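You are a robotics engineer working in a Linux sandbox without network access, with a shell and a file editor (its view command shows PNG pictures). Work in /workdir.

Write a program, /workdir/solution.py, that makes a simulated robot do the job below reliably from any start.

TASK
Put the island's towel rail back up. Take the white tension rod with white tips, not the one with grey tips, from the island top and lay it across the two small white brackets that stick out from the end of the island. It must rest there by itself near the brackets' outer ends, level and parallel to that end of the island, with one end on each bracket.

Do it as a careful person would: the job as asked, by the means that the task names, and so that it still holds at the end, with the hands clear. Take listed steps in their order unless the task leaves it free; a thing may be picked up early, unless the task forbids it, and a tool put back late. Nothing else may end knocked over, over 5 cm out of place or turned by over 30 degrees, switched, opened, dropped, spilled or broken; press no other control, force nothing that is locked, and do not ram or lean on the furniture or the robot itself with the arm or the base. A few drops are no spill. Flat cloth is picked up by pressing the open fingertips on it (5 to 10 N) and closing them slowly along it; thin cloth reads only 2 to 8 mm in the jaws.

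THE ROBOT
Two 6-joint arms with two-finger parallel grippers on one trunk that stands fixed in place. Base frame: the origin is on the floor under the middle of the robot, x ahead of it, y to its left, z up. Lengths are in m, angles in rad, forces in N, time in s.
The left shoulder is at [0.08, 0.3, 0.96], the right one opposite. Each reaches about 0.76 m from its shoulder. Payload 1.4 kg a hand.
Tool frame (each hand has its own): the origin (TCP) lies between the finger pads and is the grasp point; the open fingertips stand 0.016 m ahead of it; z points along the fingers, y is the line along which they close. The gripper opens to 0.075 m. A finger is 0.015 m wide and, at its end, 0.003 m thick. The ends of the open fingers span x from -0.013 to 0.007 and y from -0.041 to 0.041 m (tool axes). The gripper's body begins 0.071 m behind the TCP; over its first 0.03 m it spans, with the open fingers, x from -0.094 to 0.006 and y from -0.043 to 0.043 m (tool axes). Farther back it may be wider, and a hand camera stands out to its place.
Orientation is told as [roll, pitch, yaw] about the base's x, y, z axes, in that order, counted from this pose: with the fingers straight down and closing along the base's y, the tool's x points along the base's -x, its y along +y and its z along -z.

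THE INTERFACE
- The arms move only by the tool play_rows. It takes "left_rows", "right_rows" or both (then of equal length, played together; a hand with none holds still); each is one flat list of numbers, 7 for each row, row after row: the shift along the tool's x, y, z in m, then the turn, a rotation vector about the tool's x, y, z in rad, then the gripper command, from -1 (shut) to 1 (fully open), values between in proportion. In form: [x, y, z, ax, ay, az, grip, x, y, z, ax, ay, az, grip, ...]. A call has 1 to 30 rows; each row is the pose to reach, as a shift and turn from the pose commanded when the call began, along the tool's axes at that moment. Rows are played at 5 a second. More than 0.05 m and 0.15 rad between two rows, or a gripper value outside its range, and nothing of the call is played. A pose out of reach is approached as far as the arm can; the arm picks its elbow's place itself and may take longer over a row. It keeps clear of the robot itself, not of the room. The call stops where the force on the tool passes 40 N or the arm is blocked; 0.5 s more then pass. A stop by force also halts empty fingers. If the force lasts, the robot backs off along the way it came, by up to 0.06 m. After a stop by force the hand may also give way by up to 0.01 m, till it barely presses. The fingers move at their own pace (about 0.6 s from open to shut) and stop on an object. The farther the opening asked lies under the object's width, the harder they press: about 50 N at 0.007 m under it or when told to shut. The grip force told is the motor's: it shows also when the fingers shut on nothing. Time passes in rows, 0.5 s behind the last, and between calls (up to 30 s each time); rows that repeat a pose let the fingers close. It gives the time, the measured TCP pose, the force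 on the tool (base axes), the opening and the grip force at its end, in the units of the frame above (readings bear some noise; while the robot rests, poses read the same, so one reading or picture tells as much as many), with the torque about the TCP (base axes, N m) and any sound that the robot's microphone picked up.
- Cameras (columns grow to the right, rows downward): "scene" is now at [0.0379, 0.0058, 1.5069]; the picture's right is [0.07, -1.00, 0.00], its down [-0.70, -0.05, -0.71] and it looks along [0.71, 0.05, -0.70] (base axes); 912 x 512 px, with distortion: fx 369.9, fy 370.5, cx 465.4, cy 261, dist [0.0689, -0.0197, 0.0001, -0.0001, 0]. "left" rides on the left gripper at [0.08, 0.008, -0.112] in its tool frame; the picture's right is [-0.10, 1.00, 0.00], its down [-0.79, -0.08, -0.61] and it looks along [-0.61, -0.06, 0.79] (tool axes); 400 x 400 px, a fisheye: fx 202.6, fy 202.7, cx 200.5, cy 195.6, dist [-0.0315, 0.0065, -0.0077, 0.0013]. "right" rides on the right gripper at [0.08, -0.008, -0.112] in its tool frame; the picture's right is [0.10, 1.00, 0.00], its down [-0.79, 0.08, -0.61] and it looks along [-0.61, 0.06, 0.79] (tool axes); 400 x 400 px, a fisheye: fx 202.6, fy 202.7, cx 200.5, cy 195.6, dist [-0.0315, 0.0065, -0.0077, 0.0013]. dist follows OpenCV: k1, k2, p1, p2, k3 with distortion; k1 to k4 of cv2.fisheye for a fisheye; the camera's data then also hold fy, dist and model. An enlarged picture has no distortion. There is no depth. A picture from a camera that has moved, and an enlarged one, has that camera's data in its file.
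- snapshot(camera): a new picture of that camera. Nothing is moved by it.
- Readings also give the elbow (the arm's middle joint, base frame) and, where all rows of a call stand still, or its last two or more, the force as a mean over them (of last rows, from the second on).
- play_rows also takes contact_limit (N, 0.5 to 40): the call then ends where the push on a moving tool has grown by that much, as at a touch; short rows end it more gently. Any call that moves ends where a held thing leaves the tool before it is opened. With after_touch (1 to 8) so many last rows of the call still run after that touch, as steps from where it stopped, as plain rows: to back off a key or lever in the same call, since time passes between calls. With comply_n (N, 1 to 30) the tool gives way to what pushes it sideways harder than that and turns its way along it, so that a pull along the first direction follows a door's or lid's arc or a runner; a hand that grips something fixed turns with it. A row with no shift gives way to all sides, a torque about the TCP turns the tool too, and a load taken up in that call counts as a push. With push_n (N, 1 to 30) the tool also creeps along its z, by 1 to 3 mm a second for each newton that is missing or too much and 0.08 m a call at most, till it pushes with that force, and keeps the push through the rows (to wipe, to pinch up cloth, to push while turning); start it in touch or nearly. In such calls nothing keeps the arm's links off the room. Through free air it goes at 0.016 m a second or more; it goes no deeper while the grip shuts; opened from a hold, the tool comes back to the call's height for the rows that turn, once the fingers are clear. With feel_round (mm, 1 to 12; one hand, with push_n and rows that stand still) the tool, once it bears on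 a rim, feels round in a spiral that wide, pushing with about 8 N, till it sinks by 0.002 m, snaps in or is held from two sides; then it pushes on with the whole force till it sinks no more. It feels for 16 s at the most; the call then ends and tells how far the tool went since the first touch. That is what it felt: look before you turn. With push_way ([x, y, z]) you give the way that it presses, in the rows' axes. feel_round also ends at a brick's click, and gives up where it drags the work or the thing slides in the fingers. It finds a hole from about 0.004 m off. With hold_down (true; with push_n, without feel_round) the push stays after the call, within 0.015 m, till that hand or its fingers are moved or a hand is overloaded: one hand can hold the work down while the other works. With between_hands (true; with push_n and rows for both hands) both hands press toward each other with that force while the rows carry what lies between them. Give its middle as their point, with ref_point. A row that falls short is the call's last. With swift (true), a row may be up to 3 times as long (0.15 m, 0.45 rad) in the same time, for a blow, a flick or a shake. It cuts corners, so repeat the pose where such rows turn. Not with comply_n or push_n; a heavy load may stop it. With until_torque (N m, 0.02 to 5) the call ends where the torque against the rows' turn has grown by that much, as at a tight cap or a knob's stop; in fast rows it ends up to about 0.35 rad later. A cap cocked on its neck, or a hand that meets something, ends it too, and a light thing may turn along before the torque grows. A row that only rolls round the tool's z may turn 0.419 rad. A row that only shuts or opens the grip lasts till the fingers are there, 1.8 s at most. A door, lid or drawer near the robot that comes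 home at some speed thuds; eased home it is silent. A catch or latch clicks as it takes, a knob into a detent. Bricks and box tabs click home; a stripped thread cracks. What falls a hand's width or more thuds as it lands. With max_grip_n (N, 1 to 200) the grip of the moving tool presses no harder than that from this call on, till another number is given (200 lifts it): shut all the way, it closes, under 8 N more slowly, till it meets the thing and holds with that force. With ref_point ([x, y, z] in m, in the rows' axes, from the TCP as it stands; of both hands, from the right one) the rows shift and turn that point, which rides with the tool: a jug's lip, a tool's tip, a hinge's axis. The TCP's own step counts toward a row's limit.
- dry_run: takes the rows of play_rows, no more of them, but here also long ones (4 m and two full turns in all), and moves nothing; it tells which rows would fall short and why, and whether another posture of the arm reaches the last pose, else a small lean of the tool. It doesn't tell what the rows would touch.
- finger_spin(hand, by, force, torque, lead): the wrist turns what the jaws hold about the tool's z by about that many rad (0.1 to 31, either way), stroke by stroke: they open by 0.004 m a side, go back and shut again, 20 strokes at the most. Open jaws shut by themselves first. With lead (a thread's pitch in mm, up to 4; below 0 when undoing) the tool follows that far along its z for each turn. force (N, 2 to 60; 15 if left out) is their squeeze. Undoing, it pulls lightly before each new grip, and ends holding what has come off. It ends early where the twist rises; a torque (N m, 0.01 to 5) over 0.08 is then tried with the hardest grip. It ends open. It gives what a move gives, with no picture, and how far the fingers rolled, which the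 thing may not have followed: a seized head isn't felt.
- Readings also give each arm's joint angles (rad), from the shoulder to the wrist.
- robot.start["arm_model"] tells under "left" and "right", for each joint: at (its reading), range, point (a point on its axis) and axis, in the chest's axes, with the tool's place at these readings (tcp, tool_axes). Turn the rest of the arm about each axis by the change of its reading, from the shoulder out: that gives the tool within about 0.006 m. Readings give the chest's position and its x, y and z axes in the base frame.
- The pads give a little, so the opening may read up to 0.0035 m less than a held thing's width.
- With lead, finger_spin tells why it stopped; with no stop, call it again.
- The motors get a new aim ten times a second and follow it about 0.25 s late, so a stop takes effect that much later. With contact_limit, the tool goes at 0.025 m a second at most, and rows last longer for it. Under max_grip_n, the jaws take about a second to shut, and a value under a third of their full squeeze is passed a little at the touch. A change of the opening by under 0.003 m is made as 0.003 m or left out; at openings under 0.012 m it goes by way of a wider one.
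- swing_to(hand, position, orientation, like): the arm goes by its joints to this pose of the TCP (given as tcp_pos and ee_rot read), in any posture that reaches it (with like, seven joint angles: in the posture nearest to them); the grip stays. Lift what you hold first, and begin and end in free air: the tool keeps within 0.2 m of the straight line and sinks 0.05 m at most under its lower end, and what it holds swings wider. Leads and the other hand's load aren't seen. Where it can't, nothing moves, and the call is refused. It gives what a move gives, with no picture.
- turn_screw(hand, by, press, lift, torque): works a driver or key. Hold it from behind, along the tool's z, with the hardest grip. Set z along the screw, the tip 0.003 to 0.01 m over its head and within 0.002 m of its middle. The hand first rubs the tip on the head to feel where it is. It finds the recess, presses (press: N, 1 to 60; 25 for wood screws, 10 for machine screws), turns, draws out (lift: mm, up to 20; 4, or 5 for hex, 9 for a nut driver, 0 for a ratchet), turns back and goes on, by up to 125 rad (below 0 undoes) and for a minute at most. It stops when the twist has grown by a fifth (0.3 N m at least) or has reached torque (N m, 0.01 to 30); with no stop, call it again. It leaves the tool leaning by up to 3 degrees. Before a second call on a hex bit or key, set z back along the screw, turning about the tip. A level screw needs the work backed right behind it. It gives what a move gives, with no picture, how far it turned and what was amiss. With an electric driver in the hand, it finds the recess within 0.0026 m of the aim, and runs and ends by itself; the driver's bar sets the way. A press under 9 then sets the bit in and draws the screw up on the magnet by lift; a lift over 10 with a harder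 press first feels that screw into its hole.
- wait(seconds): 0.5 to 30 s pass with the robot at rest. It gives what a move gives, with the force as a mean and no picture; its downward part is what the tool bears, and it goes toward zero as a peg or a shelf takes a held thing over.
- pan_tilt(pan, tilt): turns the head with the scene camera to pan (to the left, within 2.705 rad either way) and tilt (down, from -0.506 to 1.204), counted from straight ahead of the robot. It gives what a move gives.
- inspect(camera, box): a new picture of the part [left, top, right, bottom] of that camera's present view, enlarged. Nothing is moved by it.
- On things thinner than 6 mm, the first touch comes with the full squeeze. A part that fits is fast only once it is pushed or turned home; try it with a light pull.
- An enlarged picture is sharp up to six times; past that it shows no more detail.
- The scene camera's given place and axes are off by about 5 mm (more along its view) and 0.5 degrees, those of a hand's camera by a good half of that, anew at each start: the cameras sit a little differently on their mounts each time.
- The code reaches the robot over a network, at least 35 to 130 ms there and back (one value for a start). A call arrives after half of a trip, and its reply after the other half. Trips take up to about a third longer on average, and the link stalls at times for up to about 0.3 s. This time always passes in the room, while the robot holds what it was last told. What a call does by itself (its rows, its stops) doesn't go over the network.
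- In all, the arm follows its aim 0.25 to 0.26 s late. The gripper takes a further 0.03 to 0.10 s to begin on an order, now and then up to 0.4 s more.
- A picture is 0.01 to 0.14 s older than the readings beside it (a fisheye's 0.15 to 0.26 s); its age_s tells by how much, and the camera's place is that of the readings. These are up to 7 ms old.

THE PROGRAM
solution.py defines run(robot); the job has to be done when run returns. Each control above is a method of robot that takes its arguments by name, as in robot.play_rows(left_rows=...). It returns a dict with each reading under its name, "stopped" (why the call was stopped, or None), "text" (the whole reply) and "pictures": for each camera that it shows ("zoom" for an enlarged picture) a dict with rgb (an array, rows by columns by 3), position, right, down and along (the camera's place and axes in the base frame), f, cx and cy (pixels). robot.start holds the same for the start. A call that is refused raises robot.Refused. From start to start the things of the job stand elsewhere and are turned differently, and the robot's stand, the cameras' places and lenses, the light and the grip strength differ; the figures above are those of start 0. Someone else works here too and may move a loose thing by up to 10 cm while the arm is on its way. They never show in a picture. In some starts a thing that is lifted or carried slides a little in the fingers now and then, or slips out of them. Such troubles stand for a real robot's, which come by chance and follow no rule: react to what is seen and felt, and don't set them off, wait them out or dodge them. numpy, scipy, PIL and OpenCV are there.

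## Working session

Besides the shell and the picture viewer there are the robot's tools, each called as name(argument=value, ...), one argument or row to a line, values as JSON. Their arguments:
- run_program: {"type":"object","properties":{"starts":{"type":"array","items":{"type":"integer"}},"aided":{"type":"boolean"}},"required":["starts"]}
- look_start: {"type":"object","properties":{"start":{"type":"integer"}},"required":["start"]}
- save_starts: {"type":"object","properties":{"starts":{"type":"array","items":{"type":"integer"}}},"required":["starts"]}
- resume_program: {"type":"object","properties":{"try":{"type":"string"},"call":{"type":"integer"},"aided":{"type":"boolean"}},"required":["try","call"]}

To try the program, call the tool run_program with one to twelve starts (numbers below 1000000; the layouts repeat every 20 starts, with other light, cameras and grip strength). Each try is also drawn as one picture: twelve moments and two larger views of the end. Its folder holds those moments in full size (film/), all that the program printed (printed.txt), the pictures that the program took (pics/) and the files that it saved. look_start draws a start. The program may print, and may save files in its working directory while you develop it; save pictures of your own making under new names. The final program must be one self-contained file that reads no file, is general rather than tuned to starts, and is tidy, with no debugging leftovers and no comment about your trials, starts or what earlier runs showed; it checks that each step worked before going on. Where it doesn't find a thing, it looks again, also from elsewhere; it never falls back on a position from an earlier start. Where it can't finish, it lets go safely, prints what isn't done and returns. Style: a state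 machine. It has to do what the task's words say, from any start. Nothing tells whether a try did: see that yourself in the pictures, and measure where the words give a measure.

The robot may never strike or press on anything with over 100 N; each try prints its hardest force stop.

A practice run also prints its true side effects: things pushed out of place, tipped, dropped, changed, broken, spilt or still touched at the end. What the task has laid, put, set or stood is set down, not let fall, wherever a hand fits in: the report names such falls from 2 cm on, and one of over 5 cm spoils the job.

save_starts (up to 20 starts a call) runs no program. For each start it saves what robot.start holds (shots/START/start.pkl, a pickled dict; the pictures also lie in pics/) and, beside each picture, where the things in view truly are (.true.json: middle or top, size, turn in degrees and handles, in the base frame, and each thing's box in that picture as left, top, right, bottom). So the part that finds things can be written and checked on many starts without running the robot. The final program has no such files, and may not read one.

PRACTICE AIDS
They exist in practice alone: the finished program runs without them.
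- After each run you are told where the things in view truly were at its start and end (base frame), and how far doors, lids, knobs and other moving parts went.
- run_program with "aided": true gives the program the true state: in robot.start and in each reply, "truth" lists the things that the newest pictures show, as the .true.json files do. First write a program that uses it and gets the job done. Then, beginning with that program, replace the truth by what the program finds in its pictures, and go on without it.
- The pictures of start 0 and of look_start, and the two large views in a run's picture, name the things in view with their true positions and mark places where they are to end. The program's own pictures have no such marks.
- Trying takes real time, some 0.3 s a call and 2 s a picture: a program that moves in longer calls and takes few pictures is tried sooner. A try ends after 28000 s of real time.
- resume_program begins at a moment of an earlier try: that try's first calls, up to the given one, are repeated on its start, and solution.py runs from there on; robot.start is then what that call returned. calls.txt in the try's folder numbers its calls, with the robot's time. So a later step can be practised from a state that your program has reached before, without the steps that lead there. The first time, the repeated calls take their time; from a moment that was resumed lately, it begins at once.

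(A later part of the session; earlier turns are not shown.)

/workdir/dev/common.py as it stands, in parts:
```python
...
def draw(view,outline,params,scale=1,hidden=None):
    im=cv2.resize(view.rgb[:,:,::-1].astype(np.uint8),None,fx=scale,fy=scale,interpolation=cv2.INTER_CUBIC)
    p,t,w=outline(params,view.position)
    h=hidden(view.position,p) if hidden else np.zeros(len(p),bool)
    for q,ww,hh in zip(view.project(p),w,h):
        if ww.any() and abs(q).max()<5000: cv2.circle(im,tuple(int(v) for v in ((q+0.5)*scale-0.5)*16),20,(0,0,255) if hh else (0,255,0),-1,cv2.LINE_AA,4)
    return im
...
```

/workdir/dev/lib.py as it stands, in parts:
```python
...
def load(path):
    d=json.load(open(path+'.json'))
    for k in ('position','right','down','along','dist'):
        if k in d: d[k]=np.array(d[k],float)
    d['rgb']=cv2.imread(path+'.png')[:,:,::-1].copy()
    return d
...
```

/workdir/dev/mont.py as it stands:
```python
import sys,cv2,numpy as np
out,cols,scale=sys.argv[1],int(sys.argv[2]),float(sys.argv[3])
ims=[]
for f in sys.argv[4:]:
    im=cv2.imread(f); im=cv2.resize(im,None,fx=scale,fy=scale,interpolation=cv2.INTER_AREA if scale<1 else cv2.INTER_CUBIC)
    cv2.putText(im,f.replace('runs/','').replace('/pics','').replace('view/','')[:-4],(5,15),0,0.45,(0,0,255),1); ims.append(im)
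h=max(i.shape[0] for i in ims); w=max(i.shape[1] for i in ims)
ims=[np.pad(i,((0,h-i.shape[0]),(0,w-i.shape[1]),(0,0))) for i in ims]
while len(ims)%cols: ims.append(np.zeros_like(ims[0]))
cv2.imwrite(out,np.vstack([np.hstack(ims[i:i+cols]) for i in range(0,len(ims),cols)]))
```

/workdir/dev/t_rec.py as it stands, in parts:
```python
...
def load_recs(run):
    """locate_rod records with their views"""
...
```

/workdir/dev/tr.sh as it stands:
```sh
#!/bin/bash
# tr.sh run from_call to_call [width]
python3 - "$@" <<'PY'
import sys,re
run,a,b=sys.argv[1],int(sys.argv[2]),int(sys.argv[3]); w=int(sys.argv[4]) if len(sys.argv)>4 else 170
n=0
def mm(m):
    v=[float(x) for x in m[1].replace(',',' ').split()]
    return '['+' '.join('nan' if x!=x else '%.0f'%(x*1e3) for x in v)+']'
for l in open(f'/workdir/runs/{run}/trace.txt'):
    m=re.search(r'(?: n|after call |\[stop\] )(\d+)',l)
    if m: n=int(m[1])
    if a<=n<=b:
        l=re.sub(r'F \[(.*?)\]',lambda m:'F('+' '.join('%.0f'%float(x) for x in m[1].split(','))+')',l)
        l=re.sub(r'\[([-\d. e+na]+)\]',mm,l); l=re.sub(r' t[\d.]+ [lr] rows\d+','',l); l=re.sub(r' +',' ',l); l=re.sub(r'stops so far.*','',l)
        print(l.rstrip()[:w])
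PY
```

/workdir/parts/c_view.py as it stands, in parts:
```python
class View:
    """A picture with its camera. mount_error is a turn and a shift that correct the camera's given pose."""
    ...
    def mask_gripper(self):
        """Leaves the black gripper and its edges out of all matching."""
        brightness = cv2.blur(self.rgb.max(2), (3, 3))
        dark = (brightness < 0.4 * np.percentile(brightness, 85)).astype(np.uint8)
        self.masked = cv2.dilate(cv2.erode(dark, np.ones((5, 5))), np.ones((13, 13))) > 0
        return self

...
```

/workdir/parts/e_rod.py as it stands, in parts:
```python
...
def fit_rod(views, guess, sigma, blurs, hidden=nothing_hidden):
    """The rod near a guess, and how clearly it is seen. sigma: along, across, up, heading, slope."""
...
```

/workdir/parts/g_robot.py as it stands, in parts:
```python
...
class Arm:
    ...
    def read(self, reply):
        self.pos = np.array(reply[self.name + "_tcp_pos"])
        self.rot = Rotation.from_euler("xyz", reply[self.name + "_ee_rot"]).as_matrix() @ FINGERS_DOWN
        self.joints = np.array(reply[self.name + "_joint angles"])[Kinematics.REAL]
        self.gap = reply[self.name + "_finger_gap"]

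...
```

```bash
cd /workdir && cat runs/011_start5/printed.txt | head -30; bash dev/tr.sh 011_start5 10 100 200
```

```text
  plan left brackets=True along -0.02 lean 25 rolls -10 8 blind 0.50
the brackets don't bear the rod; next: ALIGN
the brackets don't bear the rod; next: ALIGN
the brackets don't bear the rod; next: ALIGN
the brackets don't bear the rod; next: ALIGN
the rod isn't in its place yet; next: ALIGN
the brackets don't bear the rod; next: ALIGN
The rod rests on both brackets, near their outer ends.
CHECK_BRACKETS after call 11
 locate_rod n14 q 0.18 fit-guess [-64 -9 -0 77 -0] fit-true [-114 275 -47 883 -0] ends [-98 -251 -129 149]
 locate_rod n14 q 0.16 fit-guess [-62 -4 0 79 -0] fit-true [-112 280 -47 -2256 -0] ends [-131 153 -99 -246]
 locate_rod n14 q 0.14 fit-guess [8 -15 -0 -199 -0] fit-true [-18 244 -47 607 -0] ends [-63 -202 16 191]
 locate_rod n14 q 0.10 fit-guess [1 -5 -0 -115 -0] fit-true [-24 254 -47 -2450 -0] ends [-12 196 -58 -202]
FIND_ROD after call 14
 rod_on_line n16 q 0.82 fit-guess [79 2 -0 -9 -1] fit-true [1 0 -1 8 -1] ends [18 -305 305 -26]
 tips 1.0252734
APPROACH after call 16
 n17 pos [501 19 992] F(-8 4 -2) gap 0.0451 rod [522 7 930 -16 0] | along -0.0213 near [26 -0 58] ax [-909 2 418]
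 handfit q 0.60 [-5 0 -2 30 -86]
 n19 pos [505 15 960] F(4 -1 1) gap 0.0451 rod [522 7 930 -16 0] | along -0.0165 near [13 -2 28] ax [-906 -38 421]
 n20 pos [503 14 958] F(6 -3 2) gap 0.0451 rod [522 7 930 -16 0] | along -0.0186 near [12 -2 26] ax [-905 -43 424]
 n21 pos [503 14 962] F(3 -2 0) gap 0.0451 rod [522 7 930 -16 0] | along -0.0192 near [14 -1 29] ax [-902 -42 428]
 handfit q 0.47 [-2 -5 -13 47 -29]
 n23 pos [502 10 974] F(-4 4 -3) gap 0.0451 rod [522 7 930 -16 0] | along -0.0201 near [19 5 39] ax [-898 -44 438]
 n24 pos [502 10 970] F(-1 2 -0) gap 0.0451 rod [522 7 930 -16 0] | along -0.0194 near [18 4 36] ax [-897 -49 439]
 n25 pos [502 10 970] F(-1 1 -0) gap 0.0451 rod [522 7 930 -16 0] | along -0.0200 near [17 5 36] ax [-897 -55 438]
 locate_rod n27 q 0.77 fit-guess [-4 -0 -0 0 -0] fit-true [-4 0 -1 7 -1] ends [15 -308 302 -28]
 plan left brackets=True along -0.02 lean 25 rolls -10 8 blind 0.50
GRASP after call 27
 n28 push pos [502 9 960] F(5 -4 3) gap 0.0451 rod [522 7 930 -16 0] | along -0.0192 near [13 4 27] ax [-899 -56 435]
 n29 push pos [502 7 947] F(2 -2 2) gap 0.0451 rod [522 7 930 -16 0] | along -0.0195 near [7 4 15] ax [-900 -56 432]
 n30 push pos [502 6 941] F(9 -5 6) gap 0.0451 rod [522 7 930 -16 0] | along -0.0200 near [4 4 10] ax [-899 -55 434]
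 n31 push pos [502 6 941] F(5 -2 6) gap 0.0451 rod [522 7 930 -16 0] | along -0.0200 near [4 4 10] ax [-899 -55 434]
 n32 pos [503 5 940] F(1 -0 3) gap 0.0191 rod [522 -1 930 -11 0] | along -0.0185 near [5 -4 9] ax [-895 -50 443]
 n33 push pos [503 5 940] F(3 -2 5) gap 0.0191 rod [522 -1 930 -11 0] | along -0.0186 near [5 -4 9] ax [-894 -49 444]
 n34 push pos [503 5 940] F(5 -2 4) gap 0.0191 rod [522 -1 930 -11 0] | along -0.0186 near [5 -4 9] ax [-894 -49 444]
 n35 pos [503 5 939] F(-4 4 0) gap 0.0108 rod [523 2 930 -11 0] | along -0.0192 near [4 -1 8] ax [-894 -50 444]
 locate_rod n37 q 0.77 fit-guess [-4 -5 0 -1 -0] fit-true [-4 -0 -1 0 -1] ends [19 -311 306 -32]
CARRY after call 37
 n38 pos [501 5 971] F(-6 5 -3) gap 0.0108 rod [520 3 961 -5 -11] | along -0.0186 near [4 -1 8] ax [-896 -47 442]
 n39 pos [503 5 975] F(-6 3 -3) gap 0.0108 rod [521 2 966 -11 -11] | along -0.0182 near [4 -1 8] ax [-894 -51 444]
 n40 pos [534 195 977] F(-7 2 -4) gap 0.0108 rod [545 204 970 721 -21] | along -0.0140 near [3 -1 6] ax [-895 -57 442]
 n41 pos [459 271 950] F(4 -1 1) gap 0.0108 rod [469 282 942 736 -53] | along -0.0153 near [3 0 7] ax [-894 -51 446]
ALIGN after call 41
 n42 pos [460 276 921] F(1 1 -2) gap 0.0108 rod [469 290 915 793 -5] | along -0.0162 near [3 2 6] ax [-892 -48 449]
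 n43 pos [460 275 922] F(-2 1 -2) gap 0.0108 rod [470 289 915 793 0] | along -0.0168 near [3 2 6] ax [-894 -46 447]
 n44 pos [460 275 922] F(-5 1 -2) gap 0.0108 rod [470 289 915 793 0] | along -0.0166 near [3 2 6] ax [-894 -48 445]
 locate_rod n46 q 0.54 fit-guess [-3 -1 0 3 0] fit-true [-3 2 -2 3 0] ends [-76 -203 -79 197]
 n47 pos [465 274 920] F(-2 1 -2) gap 0.0108 rod [474 288 913 785 5] | along -0.0165 near [3 2 6] ax [-894 -47 446]
 locate_rod n49 q 0.56 fit-guess [-0 -0 -0 1 0] fit-true [-4 2 -2 3 -5] ends [-74 -201 -74 200]
SET_DOWN after call 49
 n50 push pos [469 274 913] F(0 1 1) gap 0.0108 rod [478 287 907 785 16] | along -0.0162 near [3 2 6] ax [-895 -48 444]
 n51 push pos [469 274 902] F(2 0 2) gap 0.0108 rod [479 287 896 785 16] | along -0.0166 near [3 2 6] ax [-895 -48 444]
 n52 push pos [468 274 893] F(1 -0 2) gap 0.0108 rod [478 287 888 782 11] | along -0.0165 near [3 2 5] ax [-893 -52 448]
 n53 push pos [469 274 891] F(2 -1 4) gap 0.0108 rod [479 287 885 785 0] | along -0.0171 near [3 1 6] ax [-888 -48 458]
 n54 push pos [469 274 891] F(3 -1 5) gap 0.0108 rod [479 287 885 785 0] | along -0.0171 near [3 1 6] ax [-887 -49 460]
 locate_rod n56 q 0.38 fit-guess [3 4 0 -10 0] fit-true [-1 6 -2 -7 0] ends [-74 -194 -70 207]
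 n57 pos [466 275 915] F(-4 2 -5) gap 0.0108 rod [476 287 908 785 -16] | along -0.0161 near [3 1 6] ax [-887 -49 460]
FAIL the brackets don't bear the rod
ALIGN after call 57
 n58 pos [466 274 933] F(-0 0 -3) gap 0.0108 rod [475 288 926 785 -16] | along -0.0169 near [3 2 6] ax [-887 -48 460]
 locate_rod n60 q 0.59 fit-guess [-1 -1 -0 6 -0] fit-true [-4 1 -2 7 16] ends [-73 -202 -74 199]
SET_DOWN after call 60
 n61 push pos [467 274 928] F(4 -1 0) gap 0.0108 rod [477 287 921 785 -11] | along -0.0164 near [3 1 6] ax [-886 -49 460]
 n62 push pos [467 274 919] F(0 1 -0) gap 0.0108 rod [476 287 912 782 -11] | along -0.0163 near [3 2 6] ax [-886 -52 461]
 n63 push pos [468 274 910] F(1 0 1) gap 0.0108 rod [477 287 904 785 0] | along -0.0162 near [3 2 6] ax [-888 -48 457]
 n64 push pos [468 274 902] F(0 0 0) gap 0.0108 rod [478 287 896 785 0] | along -0.0165 near [3 2 6] ax [-887 -49 460]
 n65 push pos [468 274 892] F(-1 0 2) gap 0.0108 rod [478 287 885 785 0] | along -0.0169 near [3 1 6] ax [-887 -49 460]
 n66 push pos [468 274 891] F(1 -2 5) gap 0.0108 rod [478 287 885 785 0] | along -0.0171 near [3 1 6] ax [-886 -48 461]
 locate_rod n68 q 0.34 fit-guess [-1 -1 -0 -2 0] fit-true [-6 -0 -2 4 0] ends [-71 -202 -71 198]
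 n69 pos [465 275 916] F(0 0 -2) gap 0.0108 rod [474 288 909 785 -21] | along -0.0164 near [3 2 6] ax [-884 -50 465]
FAIL the brackets don't bear the rod
ALIGN after call 69
 n70 pos [467 276 934] F(-1 -0 -1) gap 0.0108 rod [476 287 926 785 -11] | along -0.0150 near [3 0 6] ax [-888 -50 457]
 locate_rod n72 q 0.56 fit-guess [-1 -2 -0 -2 -0] fit-true [-5 1 -1 8 13] ends [-72 -202 -74 199]
SET_DOWN after call 72
 n73 push pos [468 276 928] F(5 -2 1) gap 0.0108 rod [477 287 921 785 -11] | along -0.0152 near [3 0 6] ax [-886 -51 462]
 n74 push pos [468 276 918] F(3 -1 -0) gap 0.0108 rod [478 287 912 785 -11] | along -0.0154 near [3 0 5] ax [-884 -50 465]
 n75 push pos [468 276 911] F(2 -1 1) gap 0.0108 rod [478 287 905 785 -5] | along -0.0153 near [3 0 5] ax [-885 -50 462]
 n76 push pos [469 276 903] F(0 -0 1) gap 0.0108 rod [479 287 897 785 0] | along -0.0157 near [3 0 5] ax [-886 -51 462]
 n77 push pos [469 276 892] F(1 -0 1) gap 0.0108 rod [479 287 885 785 0] | along -0.0156 near [3 0 6] ax [-886 -49 461]
 n78 push pos [469 276 891] F(3 -1 5) gap 0.0108 rod [479 287 885 785 0] | along -0.0156 near [3 0 6] ax [-885 -49 463]
 locate_rod n80 q 0.36 fit-guess [4 5 0 -13 0] fit-true [-0 6 -2 -6 0] ends [-73 -193 -69 207]
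 n81 pos [466 276 918] F(-3 1 -4) gap 0.0108 rod [475 288 911 785 -21] | along -0.0159 near [3 1 6] ax [-883 -49 467]
FAIL the brackets don't bear the rod
ALIGN after call 81
 n82 pos [469 277 933] F(-0 -0 -2) gap 0.0108 rod [478 288 926 785 -16] | along -0.0149 near [3 0 6] ax [-884 -50 465]
 n83 pos [468 279 934] F(5 -1 0) gap 0.0108 rod [478 290 927 774 -16] | along -0.0146 near [3 0 6] ax [-887 -53 459]
 n84 pos [467 279 934] F(3 -1 0) gap 0.0108 rod [477 291 927 774 -16] | along -0.0151 near [3 1 6] ax [-887 -52 459]
 locate_rod n86 q 0.57 fit-guess [2 3 -0 0 0] fit-true [-2 4 -2 10 16] ends [-76 -195 -74 205]
 n87 pos [465 277 932] F(4 0 0) gap 0.0108 rod [474 290 925 785 -21] | along -0.0167 near [3 2 6] ax [-886 -51 462]
 locate_rod n89 q 0.57 fit-guess [-2 -1 0 4 -0] fit-true [-5 1 -1 12 19] ends [-74 -201 -78 199]
SET_DOWN after call 89
 n90 push pos [462 276 922] F(6 -1 2) gap 0.0108 rod [472 290 916 789 -27] | along -0.0172 near [3 2 6] ax [-885 -45 464]
 n91 push pos [462 276 913] F(3 -0 1) gap 0.0108 rod [472 289 907 785 -21] | along -0.0168 near [3 1 6] ax [-886 -50 462]
 n92 push pos [463 276 905] F(2 0 1) gap 0.0108 rod [472 289 898 785 -16] | along -0.0163 near [3 2 6] ax [-886 -50 461]
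 n93 push pos [463 276 896] F(-0 2 2) gap 0.0108 rod [473 289 889 785 -11] | along -0.0169 near [3 1 6] ax [-887 -48 459]
 n94 push pos [464 276 891] F(0 0 3) gap 0.0108 rod [474 290 885 789 0] | along -0.0166 near [3 2 6] ax [-888 -47 458]
 n95 push pos [464 276 891] F(-0 -0 5) gap 0.0108 rod [474 290 885 789 0] | along -0.0167 near [3 2 6] ax [-888 -48 458]
 locate_rod n97 q 0.35 fit-guess [1 -0 0 -6 0] fit-true [-4 1 -2 5 0] ends [-74 -201 -76 199]
 n98 pos [460 277 916] F(0 1 -4) gap 0.0108 rod [470 290 909 789 -21] | along -0.0170 near [3 2 7] ax [-887 -47 459]
FAIL the brackets don't bear the rod
ALIGN after call 98
 n99 pos [467 276 934] F(-1 0 -3) gap 0.0108 rod [477 289 928 785 -11] | along -0.0167 near [3 1 6] ax [-887 -46 459]
 n100 pos [467 276 935] F(-2 1 -2) gap 0.0108 rod [477 289 928 785 -11] | along -0.0169 near [3 1 6] ax [-886 -43 462]
```

```bash
cd /workdir && sed -n 28,46p runs/011_start14/calls.txt | cut -c1-700; grep -n "n3[2-6] " runs/011_start14/trace.txt | cut -c1-500
```

```text
28 37.7 s play_rows
29 39.9 s play_rows
30 40.0 s inspect
31 40.1 s inspect
32 42.6 s play_rows
33 43.8 s play_rows
34 44.8 s play_rows
35 46.4 s play_rows
36 47.7 s play_rows
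37 49.1 s play_rows
38 50.5 s play_rows
39 51.4 s play_rows
40 53.2 s play_rows
41 55.4 s play_rows
42 56.7 s play_rows
43 58.3 s play_rows
44 59.7 s play_rows
45 61.2 s play_rows
46 62.4 s play_rows
33:  n32 t42.6 l rows6      pos [0.6561 0.2734 0.9652] F [-8.3, 1.8, -3.2] gap 0.0109 rod [ 0.6746  0.3001  0.9502 -2.1058  0.0212] | along 0.0327 near [0.0085 0.0033 0.0113] ax [ 0.7995  0.0052 -0.6006] 
34:  n33 t43.8 l rows3      pos [0.659  0.2728 0.9722] F [-5.5, 1.4, -2.5] gap 0.0109 rod [ 0.6776  0.2991  0.9576 -2.1058  0.0106] | along 0.0323 near [0.0084 0.0032 0.0114] ax [ 0.8032  0.0074 -0.5956] 
35:  n34 t44.8 l rows2      pos [0.6604 0.2724 0.9743] F [0.9, 0.3, -0.2] gap 0.0109 rod [ 0.6794  0.2982  0.9589 -2.1103  0.0159] | along 0.0321 near [0.0089 0.0032 0.0119] ax [ 0.7991  0.0083 -0.6012] 
36:  n35 t46.4 l rows5      pos [0.6605 0.271  0.9454] F [8.5, -0.8, 1.3] gap 0.0109 rod [ 0.6788  0.298   0.93   -2.1012  0.    ] | along 0.0325 near [0.0088 0.0043 0.0121] ax [ 0.8092  0.0049 -0.5875] 
37:  n36 t47.7 l rows4      pos [0.6695 0.2693 0.9435] F [7.6, -0.1, 5.8] gap 0.0112 rod [ 0.6896  0.2961  0.9307 -2.1058 -0.0053] | along 0.0332 near [0.008  0.0028 0.0105] ax [ 0.7941  0.0033 -0.6078] 
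```

```bash
cd /workdir && cat dev/t_rec.py; python3 dev/t_rec.py 011_start5 49 56 && echo ok
```

```text
exec(open('dev/common.py').read())
exec(open('solution.py').read().split('import pickle, time')[0])
def load_recs(run):
    """locate_rod records with their views"""
    rec=pickle.load(open(f'runs/{run}/rec.pkl','rb')); s=int(run.split('start')[1])
    d=pickle.load(open(f'shots/{s%20}/start.pkl','rb'))
    models={h:Kinematics(d['arm_model'][h],np.array(d['chest position'])) for h in ('left','right')}
    calls=[l.split()[3] for l in open(f'runs/{run}/calls.txt') if l.strip()]
    ps=sorted(glob.glob(f'runs/{run}/pics/*.png'),key=lambda p:int(os.path.basename(p).split('_')[0])); ps=[p[:-4] for p in ps if not os.path.basename(p).startswith('000')]
    idx=[i+1 for i,c in enumerate(calls) if c in ('inspect','snapshot')]
    pic=dict(zip(idx,ps))
    for r in rec:
        n=r['n']; r['paths']=[pic[k] for k in ([n-1,n] if r['name']=='locate_rod' else [n]) if k in pic]
        r['hidden']=(lambda e,p,a=r['arm']: models[a[0]].hides(a[1],e,p,slice(6))) if r['arm'] else nothing_hidden
        r['run']=run
    return rec
def views(r): return [View(load(p),r["mount"]).mask_gripper() for p in r['paths']]
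if __name__=='__main__':
    rec=load_recs(sys.argv[1]); ims=[]
    for n in map(int,sys.argv[2:]):
        r=max([x for x in rec if x['n']==n],key=lambda x:x['q'])
        print(n,r['q'],r['fit']-r['true'])
        ims.append(np.hstack([draw(v,rod_outline,r['fit'],1,r['hidden']) for v in views(r)]))
    cv2.imwrite('view/m.png',cv2.resize(np.vstack(ims),None,fx=0.68,fy=0.68,interpolation=cv2.INTER_AREA))
49 0.5577837063404529 [-0.0039  0.002  -0.002   0.0029 -0.0046]
56 0.37850618112662976 [-0.0013  0.0062 -0.0017 -0.0069  0.    ]
ok
```

View /workdir/view/m.png

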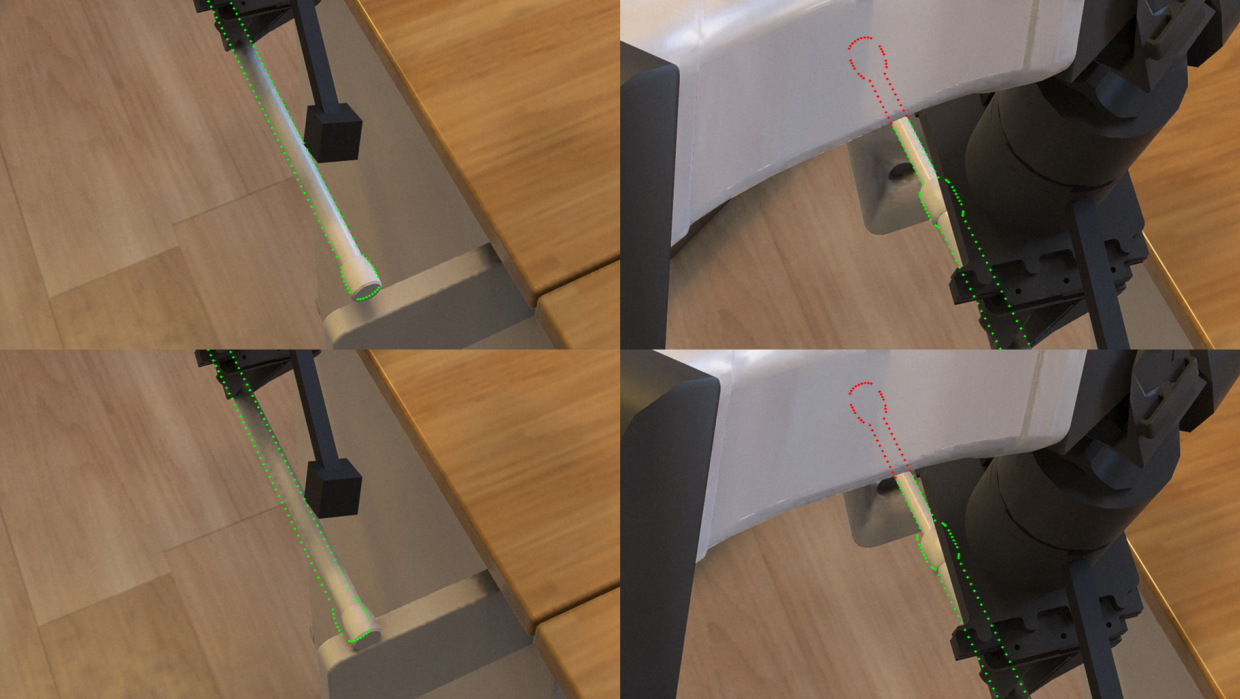

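```bash
cd /workdir && cat runs/011_start15/printed.txt | head -30; bash dev/tr.sh 011_start15 3 75 190; cat dev/t_hand.py; cat dev/common.py
```

```text
  plan left brackets=True along -0.10 lean 35 rolls -15 8 blind 0.56
the rod lies elsewhere in the fingers; next: RELEASE
a move was cut short (the arm doesn't follow); next: RECOVER
  plan left brackets=True along -0.10 lean 35 rolls -15 8 blind 0.56
the rod lies elsewhere in the fingers; next: RELEASE
  plan left brackets=True along -0.10 lean 35 rolls -18 8 blind 0.56
the fingers shut on no rod; next: RECOVER
  plan left brackets=True along -0.10 lean 35 rolls -18 8 blind 0.56
the fingers shut on no rod; next: RECOVER
the rod is no longer where it was; next: CLEAR_VIEW
  plan left brackets=True along -0.10 lean 35 rolls -18 8 blind 0.56
the rod is no longer where it was; next: CLEAR_VIEW
  plan left brackets=True along -0.10 lean 35 rolls -18 8 blind 0.56
  plan left brackets=True along -0.10 lean 35 rolls -18 8 blind 0.56
the rod lies elsewhere in the fingers; next: RELEASE
  plan left brackets=True along -0.10 lean 35 rolls -18 8 blind 0.56
the fingers shut on no rod; next: RECOVER
  plan left brackets=True along -0.10 lean 35 rolls -18 8 blind 0.56
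the fingers shut on no rod; next: RECOVER
  plan left brackets=True along -0.10 lean 35 rolls -20 8 blind 0.56
the fingers shut on no rod; next: RECOVER
  plan left brackets=True along -0.10 lean 35 rolls -20 8 blind 0.56
the fingers shut on no rod; next: RECOVER
Not done: the rod doesn't rest in its place on the brackets, since the fingers shut on no rod.
 n3 pos [237 -463 1035] F(0 -1 0) gap 0.0751 rod [616 -40 930 18 0] | along -0.3857 near [9 418 99] ax [-1000 20 2]
 n4 pos [53 -570 1068] F(0 -2 1) gap 0.0751 rod [616 -40 930 18 0] | along -0.5716 near [538 -21 -16] ax [38 999 -15]
FIND_ISLAND after call 4
 island [542 173 0] -0.7877456047647758 [1 -8 -0 -1 -1 9]
CHECK_BRACKETS after call 11
 locate_rod n14 q 0.15 fit-guess [-22 19 0 78 0] fit-true [-148 285 -47 844 0] ends [-88 -201 -119 198]
 locate_rod n14 q 0.13 fit-guess [-21 19 0 94 -0] fit-true [-147 284 -47 -2282 -0] ends [-121 198 -84 -201]
 locate_rod n14 q 0.14 fit-guess [-2 -7 -0 -238 -0] fit-true [-104 234 -47 527 -0] ends [-83 -201 11 188]
 locate_rod n14 q 0.13 fit-guess [40 19 -0 -254 -0] fit-true [-62 259 -47 -2630 -0] ends [26 236 -74 -152]
FIND_ROD after call 14
 rod_on_line n16 q 0.82 fit-guess [29 3 -0 19 -2] fit-true [16 5 -1 1 -2] ends [72 -227 349 62]
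 tips 1.0019517
APPROACH after call 16
 n17 pos [529 -21 993] F(-6 4 -2) gap 0.0451 rod [616 -40 930 16 0] | along -0.0862 near [38 -4 54] ax [-819 2 574]
 handfit q 0.54 [-3 -30 -22 -38 -54]
 n19 pos [535 -46 966] F(-2 2 -1) gap 0.0451 rod [616 -40 930 16 0] | along -0.0808 near [19 14 27] ax [-821 26 571]
 n20 pos [533 -49 966] F(2 0 2) gap 0.0451 rod [616 -40 930 16 0] | along -0.0824 near [19 17 26] ax [-820 33 572]
 handfit q 0.56 [-1 -23 -14 -28 -34]
 n22 pos [531 -46 954] F(3 -1 1) gap 0.0451 rod [616 -40 930 16 0] | along -0.0848 near [13 11 18] ax [-830 27 557]
 n23 pos [531 -46 954] F(4 -2 0) gap 0.0451 rod [616 -40 930 16 0] | along -0.0851 near [13 10 18] ax [-832 22 555]
 n24 pos [531 -45 959] F(4 -4 0) gap 0.0451 rod [616 -40 930 16 0] | along -0.0850 near [15 10 22] ax [-828 22 560]
 locate_rod n26 q 0.52 fit-guess [6 -1 -0 -5 -0] fit-true [22 4 -1 -2 -2] ends [76 -223 355 65]
 plan left brackets=True along -0.10 lean 35 rolls -15 8 blind 0.56
GRASP after call 26
 n27 push pos [531 -46 952] F(6 -5 2) gap 0.0451 rod [616 -40 930 16 0] | along -0.0846 near [11 10 16] ax [-826 25 564]
 n28 push pos [532 -48 951] F(7 -4 4) gap 0.0451 rod [616 -40 930 16 0] | along -0.0840 near [11 11 15] ax [-821 26 570]
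 n29 push pos [532 -48 950] F(5 -3 4) gap 0.0451 rod [616 -40 930 16 0] | along -0.0840 near [10 12 14] ax [-820 28 572]
 n30 pos [534 -49 949] F(1 -1 1) gap 0.0189 rod [617 -50 930 21 0] | along -0.0832 near [11 2 15] ax [-817 35 575]
 n31 push pos [534 -50 947] F(-3 1 2) gap 0.0192 rod [617 -51 930 21 0] | along -0.0831 near [10 2 14] ax [-812 39 583]
 n32 push pos [534 -50 947] F(4 -3 5) gap 0.0192 rod [617 -51 930 21 0] | along -0.0831 near [10 2 14] ax [-810 38 585]
 n33 pos [534 -50 946] F(-4 4 1) gap 0.0108 rod [617 -48 930 11 0] | along -0.0823 near [9 5 13] ax [-807 18 591]
 locate_rod n35 q 0.51 fit-guess [-113 -9 0 -10 -0] fit-true [-97 5 -1 -2 -2] ends [-2 -312 278 -25]
FAIL the rod lies elsewhere in the fingers
RELEASE after call 35
 n36 pos [534 -49 947] F(5 -5 4) gap 0.0108 rod [616 -48 931 11 -5] | along -0.0818 near [9 4 12] ax [-805 19 594]
 n37 pos [536 -56 951] F(5 -4 2) gap 0.0448 rod [616 -48 930 5 0] | along -0.0796 near [11 13 14] ax [-802 25 597]
 n38 pos [530 -43 975] F(-5 3 -2) gap 0.0448 rod [616 -48 930 5 0] | along -0.0857 near [26 7 36] ax [-817 19 577]
CLEAR_VIEW after call 38
 n39 pos [531 -43 996] F(-7 4 -3) gap 0.0448 rod [616 -48 930 5 0] | along -0.0849 near [38 14 53] ax [-811 22 584]
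 n40 pos [52 567 1060] F(1 -0 0) gap 0.0448 rod [616 -48 930 0 0] | along -0.5636 near [626 14 -56] ax [21 -1000 -10]
CHECK_BRACKETS after call 40
 locate_rod n43 q 0.14 fit-guess [-22 19 0 77 0] fit-true [-149 292 -47 860 0] ends [-88 -202 -119 197]
 locate_rod n43 q 0.12 fit-guess [-22 18 0 90 -0] fit-true [-149 292 -47 -2269 -0] ends [-121 197 -86 -202]
 locate_rod n43 q 0.15 fit-guess [36 16 -0 -245 0] fit-true [-66 265 -47 538 0] ends [-74 -158 23 231]
 locate_rod n43 q 0.31 fit-guess [24 -63 0 -3 0] fit-true [-78 186 -47 -2362 0] ends [23 173 22 -227]
FIND_ROD after call 43
 rod_on_line n45 q 0.81 fit-guess [76 3 0 4 -1] fit-true [15 6 -0 4 -1] ends [75 -231 356 54]
 tips 1.0147119
APPROACH after call 45
 n46 pos [528 -26 982] F(-6 4 -2) gap 0.0448 rod [616 -48 930 5 0] | along -0.0873 near [32 -8 46] ax [-820 8 572]
 handfit q 0.49 [-6 -32 -20 -32 -37]
 n48 pos [534 -57 966] F(-4 4 -1) gap 0.0448 rod [616 -48 930 5 0] | along -0.0815 near [19 18 26] ax [-819 26 573]
 n49 pos [532 -58 963] F(2 -1 1) gap 0.0448 rod [616 -48 930 5 0] | along -0.0835 near [17 18 24] ax [-821 28 570]
 handfit q 0.53 [-0 -21 -12 -26 -43]
 n51 pos [528 -52 951] F(6 -6 3) gap 0.0448 rod [616 -48 930 5 0] | along -0.0875 near [11 9 16] ax [-834 21 551]
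 n52 pos [528 -51 954] F(-0 -2 -2) gap 0.0448 rod [616 -48 930 5 0] | along -0.0876 near [13 8 19] ax [-833 20 553]
 n53 pos [527 -52 950] F(6 -4 5) gap 0.0448 rod [616 -48 930 5 0] | along -0.0884 near [11 9 15] ax [-818 28 575]
FAIL a move was cut short (the arm doesn't follow)
RECOVER after call 53
 n54 pos [527 -43 974] F(-5 2 -2) gap 0.0448 rod [616 -48 930 5 0] | along -0.0891 near [25 6 36] ax [-821 25 570]
CLEAR_VIEW after call 54
 n55 pos [525 -42 1001] F(-5 4 -3) gap 0.0448 rod [616 -48 930 5 0] | along -0.0903 near [41 13 57] ax [-811 31 584]
 n56 pos [51 569 1061] F(-0 -0 0) gap 0.0448 rod [616 -48 930 0 0] | along -0.5643 near [628 17 -53] ax [26 -1000 -10]
CHECK_BRACKETS after call 56
 locate_rod n59 q 0.15 fit-guess [-22 19 0 76 0] fit-true [-149 292 -47 859 0] ends [-88 -202 -119 197]
 locate_rod n59 q 0.13 fit-guess [-22 19 -0 92 0] fit-true [-149 292 -47 -2266 0] ends [-122 197 -85 -202]
 locate_rod n59 q 0.30 fit-guess [24 -62 0 8 0] fit-true [-78 186 -47 791 0] ends [23 -227 20 174]
 locate_rod n59 q 0.31 fit-guess [24 -63 0 -3 -0] fit-true [-78 186 -47 -2362 -0] ends [23 173 22 -228]
FIND_ROD after call 59
 rod_on_line n61 q 0.81 fit-guess [72 3 0 4 -1] fit-true [15 6 -1 4 -1] ends [75 -231 356 54]
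 tips 1.0027037
APPROACH after call 61
 n62 pos [528 -27 982] F(-2 1 -0) gap 0.0448 rod [616 -48 930 5 0] | along -0.0878 near [32 -7 46] ax [-818 10 575]
 handfit q 0.48 [-5 -31 -21 -27 -32]
 n64 pos [534 -56 965] F(-4 4 -2) gap 0.0448 rod [616 -48 930 5 0] | along -0.0818 near [19 17 26] ax [-819 24 574]
 n65 pos [531 -56 964] F(-9 9 -3) gap 0.0448 rod [616 -48 930 5 0] | along -0.0843 near [18 17 25] ax [-823 24 568]
 handfit q 0.53 [-1 -22 -14 -26 -38]
 n67 pos [530 -53 951] F(7 -5 3) gap 0.0448 rod [616 -48 930 5 0] | along -0.0858 near [11 10 16] ax [-835 18 550]
 n68 pos [530 -52 961] F(5 -6 1) gap 0.0448 rod [616 -48 930 5 0] | along -0.0859 near [16 12 24] ax [-825 22 565]
 n69 pos [530 -52 962] F(-2 1 -2) gap 0.0448 rod [616 -48 930 5 0] | along -0.0855 near [17 12 25] ax [-825 22 565]
 locate_rod n71 q 0.60 fit-guess [-3 0 -0 2 -0] fit-true [12 5 -1 1 -1] ends [73 -233 354 52]
 plan left brackets=True along -0.10 lean 35 rolls -15 8 blind 0.56
GRASP after call 71
 n72 push pos [530 -55 957] F(11 -8 4) gap 0.0448 rod [616 -48 930 5 0] | along -0.0855 near [14 13 20] ax [-822 27 569]
 n73 push pos [530 -55 951] F(7 -6 4) gap 0.0448 rod [616 -48 930 5 0] | along -0.0854 near [11 12 15] ax [-822 25 569]
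 n74 push pos [530 -56 950] F(5 -4 4) gap 0.0448 rod [616 -48 930 5 0] | along -0.0860 near [10 13 14] ax [-820 29 572]
 n75 pos [531 -56 948] F(3 -1 1) gap 0.0189 rod [616 -54 931 21 -5] | along -0.0845 near [10 4 13] ax [-815 43 577]
exec(open('dev/common.py').read())
exec(open('solution.py').read().split('import pickle, time')[0])
ims=[]
for run,fs in (('010_start7',('022','029')),('010_start0',None),('010_start2',None)):
    rec=pickle.load(open(f'runs/{run}/rec.pkl','rb')); r=[x for x in rec if x['name']=='rod_on_line'][0]
    ps=[p for p in pics(f'runs/{run}','zoom') if cv2.imread(p+'.png').shape[1]==400][:2]
    seen=r['fit']
    for p,(sg,bl) in zip(ps,(([0.01, 0.012, 0.008, 0.06, 0.06], (8, 4, 2, 1)), ([0.003, 0.004, 0.005, 0.03, 0.03], (4, 2, 1)))):
        v=View(load(p)); seen,q=fit_rod([v],seen,sg,bl); print(p,seen-r['fit'],q); ims.append(draw(v,rod_outline,seen))
cv2.imwrite('view/m.png',np.vstack([np.hstack(ims[0::2]),np.hstack(ims[1::2])]))
import sys,glob,time,json,pickle,os; sys.path.insert(0,'/workdir/dev')
from lib import load
import numpy as np, cv2
np.set_printoptions(precision=4,suppress=True,linewidth=200)
def draw(view,outline,params,scale=1,hidden=None):
    im=cv2.resize(view.rgb[:,:,::-1].astype(np.uint8),None,fx=scale,fy=scale,interpolation=cv2.INTER_CUBIC)
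    p,t,w=outline(params,view.position)
    h=hidden(view.position,p) if hidden else np.zeros(len(p),bool)
    for q,ww,hh in zip(view.project(p),w,h):
        if ww.any() and abs(q).max()<5000: cv2.circle(im,tuple(int(v) for v in ((q+0.5)*scale-0.5)*16),20,(0,0,255) if hh else (0,255,0),-1,cv2.LINE_AA,4)
    return im
def pics(d,kind): return [f[:-4] for f in sorted(glob.glob(f'{d}/pics/*_{kind}.png'))]
def true_rod(s):
    th=json.load(open(f'/workdir/shots/{s%20}/pics/000_scene.true.json'))['things']
    t=th[0]; yaw=np.radians(t['yaw']); c=np.array(t['centre'])
    for e in th:
        if e['name'].startswith('sprung'): d=np.array(e['centre'])-c; yaw=np.arctan2(d[1],d[0])
    return np.r_[c+0.058*np.array([np.cos(yaw),np.sin(yaw),0]),yaw,0]
def corrected(v,p):
    import copy; w=copy.copy(v); w.position=v.position+p[6:9]; w.axes=v.axes@turn(p[3:6]).T; return w
```

```bash
cd /workdir && ls runs/011_start15/pics | head -40; cat > dev/t_hand.py <<'EOF'
exec(open('dev/t_rec.py').read().split("if __name__")[0])
run=sys.argv[1]; rec=load_recs(run)
calls=[l.split()[3] for l in open(f'runs/{run}/calls.txt') if l.strip()]
ps=sorted(glob.glob(f'runs/{run}/pics/*.png'),key=lambda p:int(os.path.basename(p).split('_')[0])); ps=[p[:-4] for p in ps if not os.path.basename(p).startswith('000')]
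pic=dict(zip([i+1 for i,c in enumerate(calls) if c in ('inspect','snapshot')],ps))
ims=[]
for n in map(int,sys.argv[2:]):
    r=[x for x in rec if x['name']=='rod_on_line' and x['n']<n][-1]
    v=View(load(pic[n])).mask_gripper()
    seen,q=fit_rod([v],r['fit'],[0.005, 0.012, 0.005, 0.06, 0.025], (10, 5, 2, 1)); print(n,seen-r['fit'],q, v.size)
    ims.append(np.vstack([draw(v,rod_outline,seen),draw(v,rod_outline,r['true'])]))
cv2.imwrite('view/m.png',np.hstack(ims))
EOF
python3 dev/t_hand.py 011_start15 18 21 47
```

```text
000_left.json
000_left.png
000_right.json
000_right.png
000_scene.json
000_scene.png
007_scene.json
007_scene.png
009_scene.json
009_scene.png
010_zoom.json
010_zoom.png
011_zoom.json
011_zoom.png
012_zoom.json
012_zoom.png
013_scene.json
013_scene.png
014_zoom.json
014_zoom.png
015_zoom.json
015_zoom.png
016_scene.json
016_scene.png
017_zoom.json
017_zoom.png
020_zoom.json
020_zoom.png
023_zoom.json
023_zoom.png
028_zoom.json
028_zoom.png
029_zoom.json
029_zoom.png
038_zoom.json
038_zoom.png
039_zoom.json
039_zoom.png
048_scene.json
048_scene.png
18 [-0.0034 -0.0297 -0.0218 -0.0385 -0.0543] 0.5401066837183545 [400 400]
21 [-0.0013 -0.0229 -0.0136 -0.0277 -0.0343] 0.5625962644035734 [400 400]
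47 [-0.0065 -0.032  -0.02   -0.0325 -0.0366] 0.492839647226789 [400 400]
```

View /workdir/view/m.png

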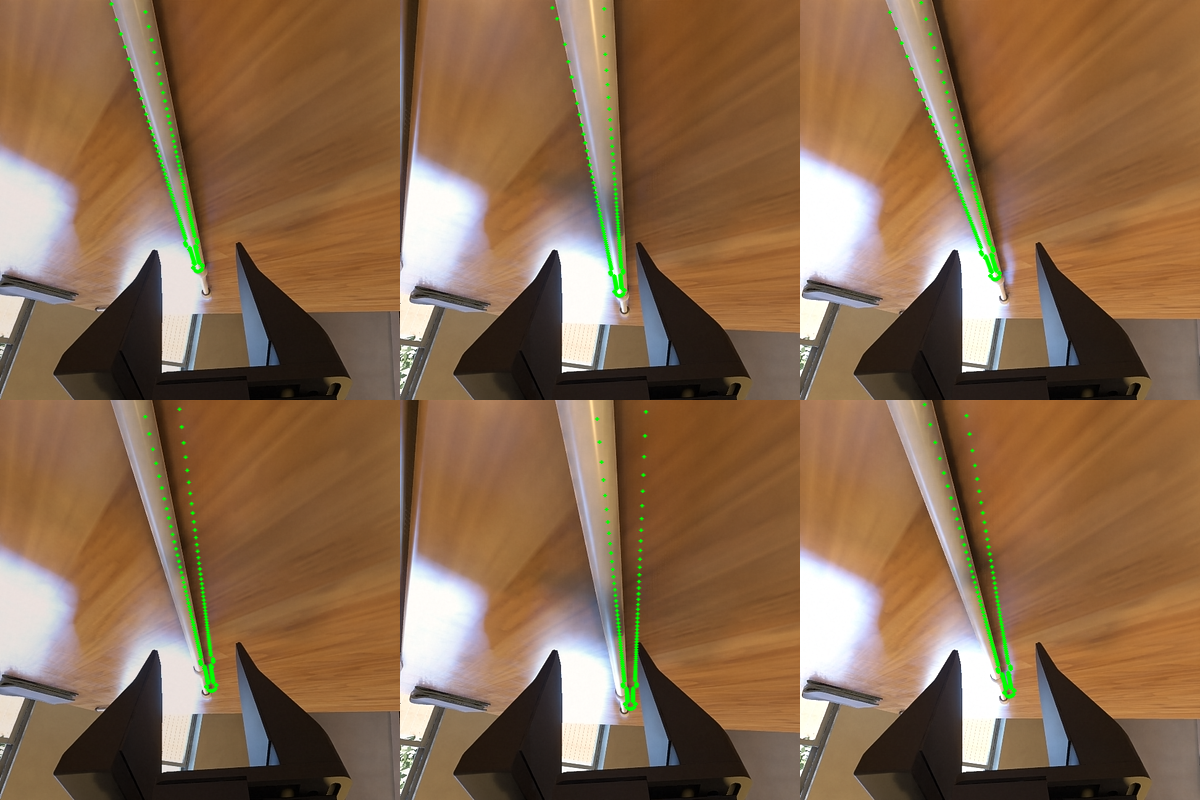

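```bash
cd /workdir && cat dev/t_plan.py; python3 dev/t_plan.py; python3 - <<'EOF'
import json
for s in range(20):
    th=json.load(open(f'/workdir/shots/{s}/pics/000_scene.true.json'))['things']
    print(s,[(t['name'][:22],[round(v,2) for v in t.get('centre',t.get('top',[]))]) for t in th if 'sprung' not in t['name']])
EOF
```

```text
exec(open('dev/common.py').read())
for f in ('a_head','b_kin','c_view','e_rod','f_plan'): exec(open(f'parts/{f}.py').read())
class Isl:
    def __init__(s,x,y,h): s.heading=np.radians(h); s.rot=turn(UP*s.heading); s.o=np.array([x,y,0])
    def point(s,p): return s.o+np.array(p)@s.rot.T
class A: pass
I={0:(.556,-.109,0),1:(.506,-.059,0),2:(.456,-.009,0),3:(.4,.315,45),4:(.4,.315,45),5:(.53,.238,-45),6:(.472,-.109,45),7:(.456,-.059,0),8:(.4,.315,45),9:(.456,-.009,0),10:(.556,-.109,0),11:(.456,-.009,0),12:(.506,-.059,0),13:(.472,-.109,45),14:(.435,.35,45),15:(.53,.167,-45),16:(.456,-.059,0),17:(.506,-.059,0),18:(.456,-.059,0),19:(.506,-.009,0)}
if __name__=='__main__':
  for s in range(20):
    d=pickle.load(open(f'shots/{s}/start.pkl','rb')); arms=[]
    for h in ('left','right'):
        a=A(); a.name=h; a.model=Kinematics(d['arm_model'][h],np.array(d['chest position'])); arms.append(a)
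    t=time.time(); eye=d['pictures']['scene']['position']; p=plan_transfer(arms,true_rod(s),Isl(*I[s]),eye)
    if p is None: print(s,None); continue
    print(s,p.arm.name,'along %.2f lean %.0f rolls'%(p.along,np.degrees(p.lean)),np.degrees([p.pick[4],p.route[1][4],p.rest[4]]),'turn %.0f blind %.2f t %.1f'%(np.degrees(p.rest[3]-p.pick[3]),p.blindness(eye),time.time()-t))
0 right along -0.08 lean 35 rolls [-17.5 -17.5   0. ] turn 9 blind 0.22 t 0.2
1 left along 0.02 lean 35 rolls [ 5. 20.  0.] turn -32 blind 0.17 t 0.2
2 left along 0.02 lean 35 rolls [7.5 2.5 0. ] turn -38 blind 0.17 t 0.2
3 left along -0.02 lean 20 rolls [2.5 0.  0. ] turn 19 blind 0.11 t 0.2
4 left along -0.04 lean 20 rolls [12.5  0.   0. ] turn 11 blind 0.11 t 0.2
5 left along -0.02 lean 25 rolls [-12.5  -2.5   8. ] turn 46 blind 0.50 t 0.3
6 left along -0.04 lean 30 rolls [0. 5. 0.] turn -54 blind 0.28 t 0.2
7 right along -0.04 lean -10 rolls [15.   2.5  0. ] turn -4 blind 0.22 t 0.2
8 left along -0.02 lean 20 rolls [0. 0. 0.] turn 0 blind 0.11 t 0.2
9 right along 0.00 lean 35 rolls [ 5.  -2.5  0. ] turn 112 blind 0.17 t 0.2
10 right along 0.02 lean 35 rolls [ -5.  -17.5   0. ] turn 44 blind 0.17 t 0.2
11 right along 0.00 lean 30 rolls [-5.  -7.5  0. ] turn 28 blind 0.17 t 0.2
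12 right along 0.00 lean 35 rolls [  0. -10.   0.] turn 50 blind 0.17 t 0.2
13 left along -0.06 lean 35 rolls [ 0.  0. -8.] turn 1 blind 0.22 t 0.2
14 left along 0.02 lean 30 rolls [-25.   0.   0.] turn -105 blind 0.11 t 0.2
15 right along -0.10 lean 35 rolls [0. 0. 8.] turn 44 blind 0.22 t 0.2
16 right along -0.02 lean 35 rolls [-7.5  0.   0. ] turn 46 blind 0.17 t 0.2
17 None
18 left along -0.08 lean 35 rolls [0.  2.5 0. ] turn -63 blind 0.17 t 0.2
19 right along 0.02 lean 25 rolls [  0.  -17.5   0. ] turn 89 blind 0.11 t 0.2
0 [('white-tipped tension r', [0.59, -0.05, 0.93])]
1 [('white-tipped tension r', [0.61, 0.01, 0.93])]
2 [('white-tipped tension r', [0.65, 0.09, 0.93])]
3 [('white-tipped tension r', [0.43, 0.49, 0.93]), ('right island drawer', [0.57, 0.6, 0.78])]
4 [('white-tipped tension r', [0.51, 0.53, 0.93])]
5 [('white-tipped tension r', [0.47, 0.01, 0.93])]
6 [('white-tipped tension r', [0.52, 0.11, 0.93]), ('right island drawer', [0.64, 0.18, 0.78])]
7 [('white-tipped tension r', [0.54, -0.06, 0.93])]
8 [('white-tipped tension r', [0.43, 0.51, 0.93]), ('right island drawer', [0.57, 0.6, 0.78])]
9 [('white-tipped tension r', [0.64, -0.16, 0.93])]
10 [('white-tipped tension r', [0.65, -0.09, 0.93])]
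11 [('white-tipped tension r', [0.59, -0.08, 0.93])]
12 [('white-tipped tension r', [0.62, -0.07, 0.93])]
13 [('white-tipped tension r', [0.59, 0.18, 0.93]), ('right island drawer', [0.64, 0.18, 0.78])]
14 [('white-tipped tension r', [0.7, 0.35, 0.93])]
15 [('white-tipped tension r', [0.56, -0.04, 0.93])]
16 [('white-tipped tension r', [0.59, -0.26, 0.93])]
17 [('white-tipped tension r', [0.72, -0.11, 0.93])]
18 [('white-tipped tension r', [0.58, 0.04, 0.93])]
19 [('white-tipped tension r', [0.62, -0.2, 0.93])]
```

```bash
cd /workdir && python3 dev/mont.py view/m.png 3 0.5 shots/{0,3,5,6,9,14,15,17,19}/pics/000_scene.png; python3 -c "
import json
print(json.load(open('/workdir/shots/0/pics/000_scene.true.json')))" | cut -c1-1500
```

```text
{'time_s': 0.0, 'things': [{'name': 'white-tipped tension rod', 'centre': [0.588, -0.046, 0.93], 'size': [0.289, 0.017, 0.017], 'yaw': 81.0, 'tilt': 0, 'foot_top_z': [0.921, 0.939], 'box': [440, 254, 577, 283]}, {'name': 'sprung end of the white-tipped tension rod', 'centre': [0.618, 0.14, 0.93], 'moves': 'slides', 'axis': [-0.16, -0.99, 0.0], 'now': -0.0, 'shut_open': [0.0, 0.05], 'box': [391, 245, 441, 259]}]}
```

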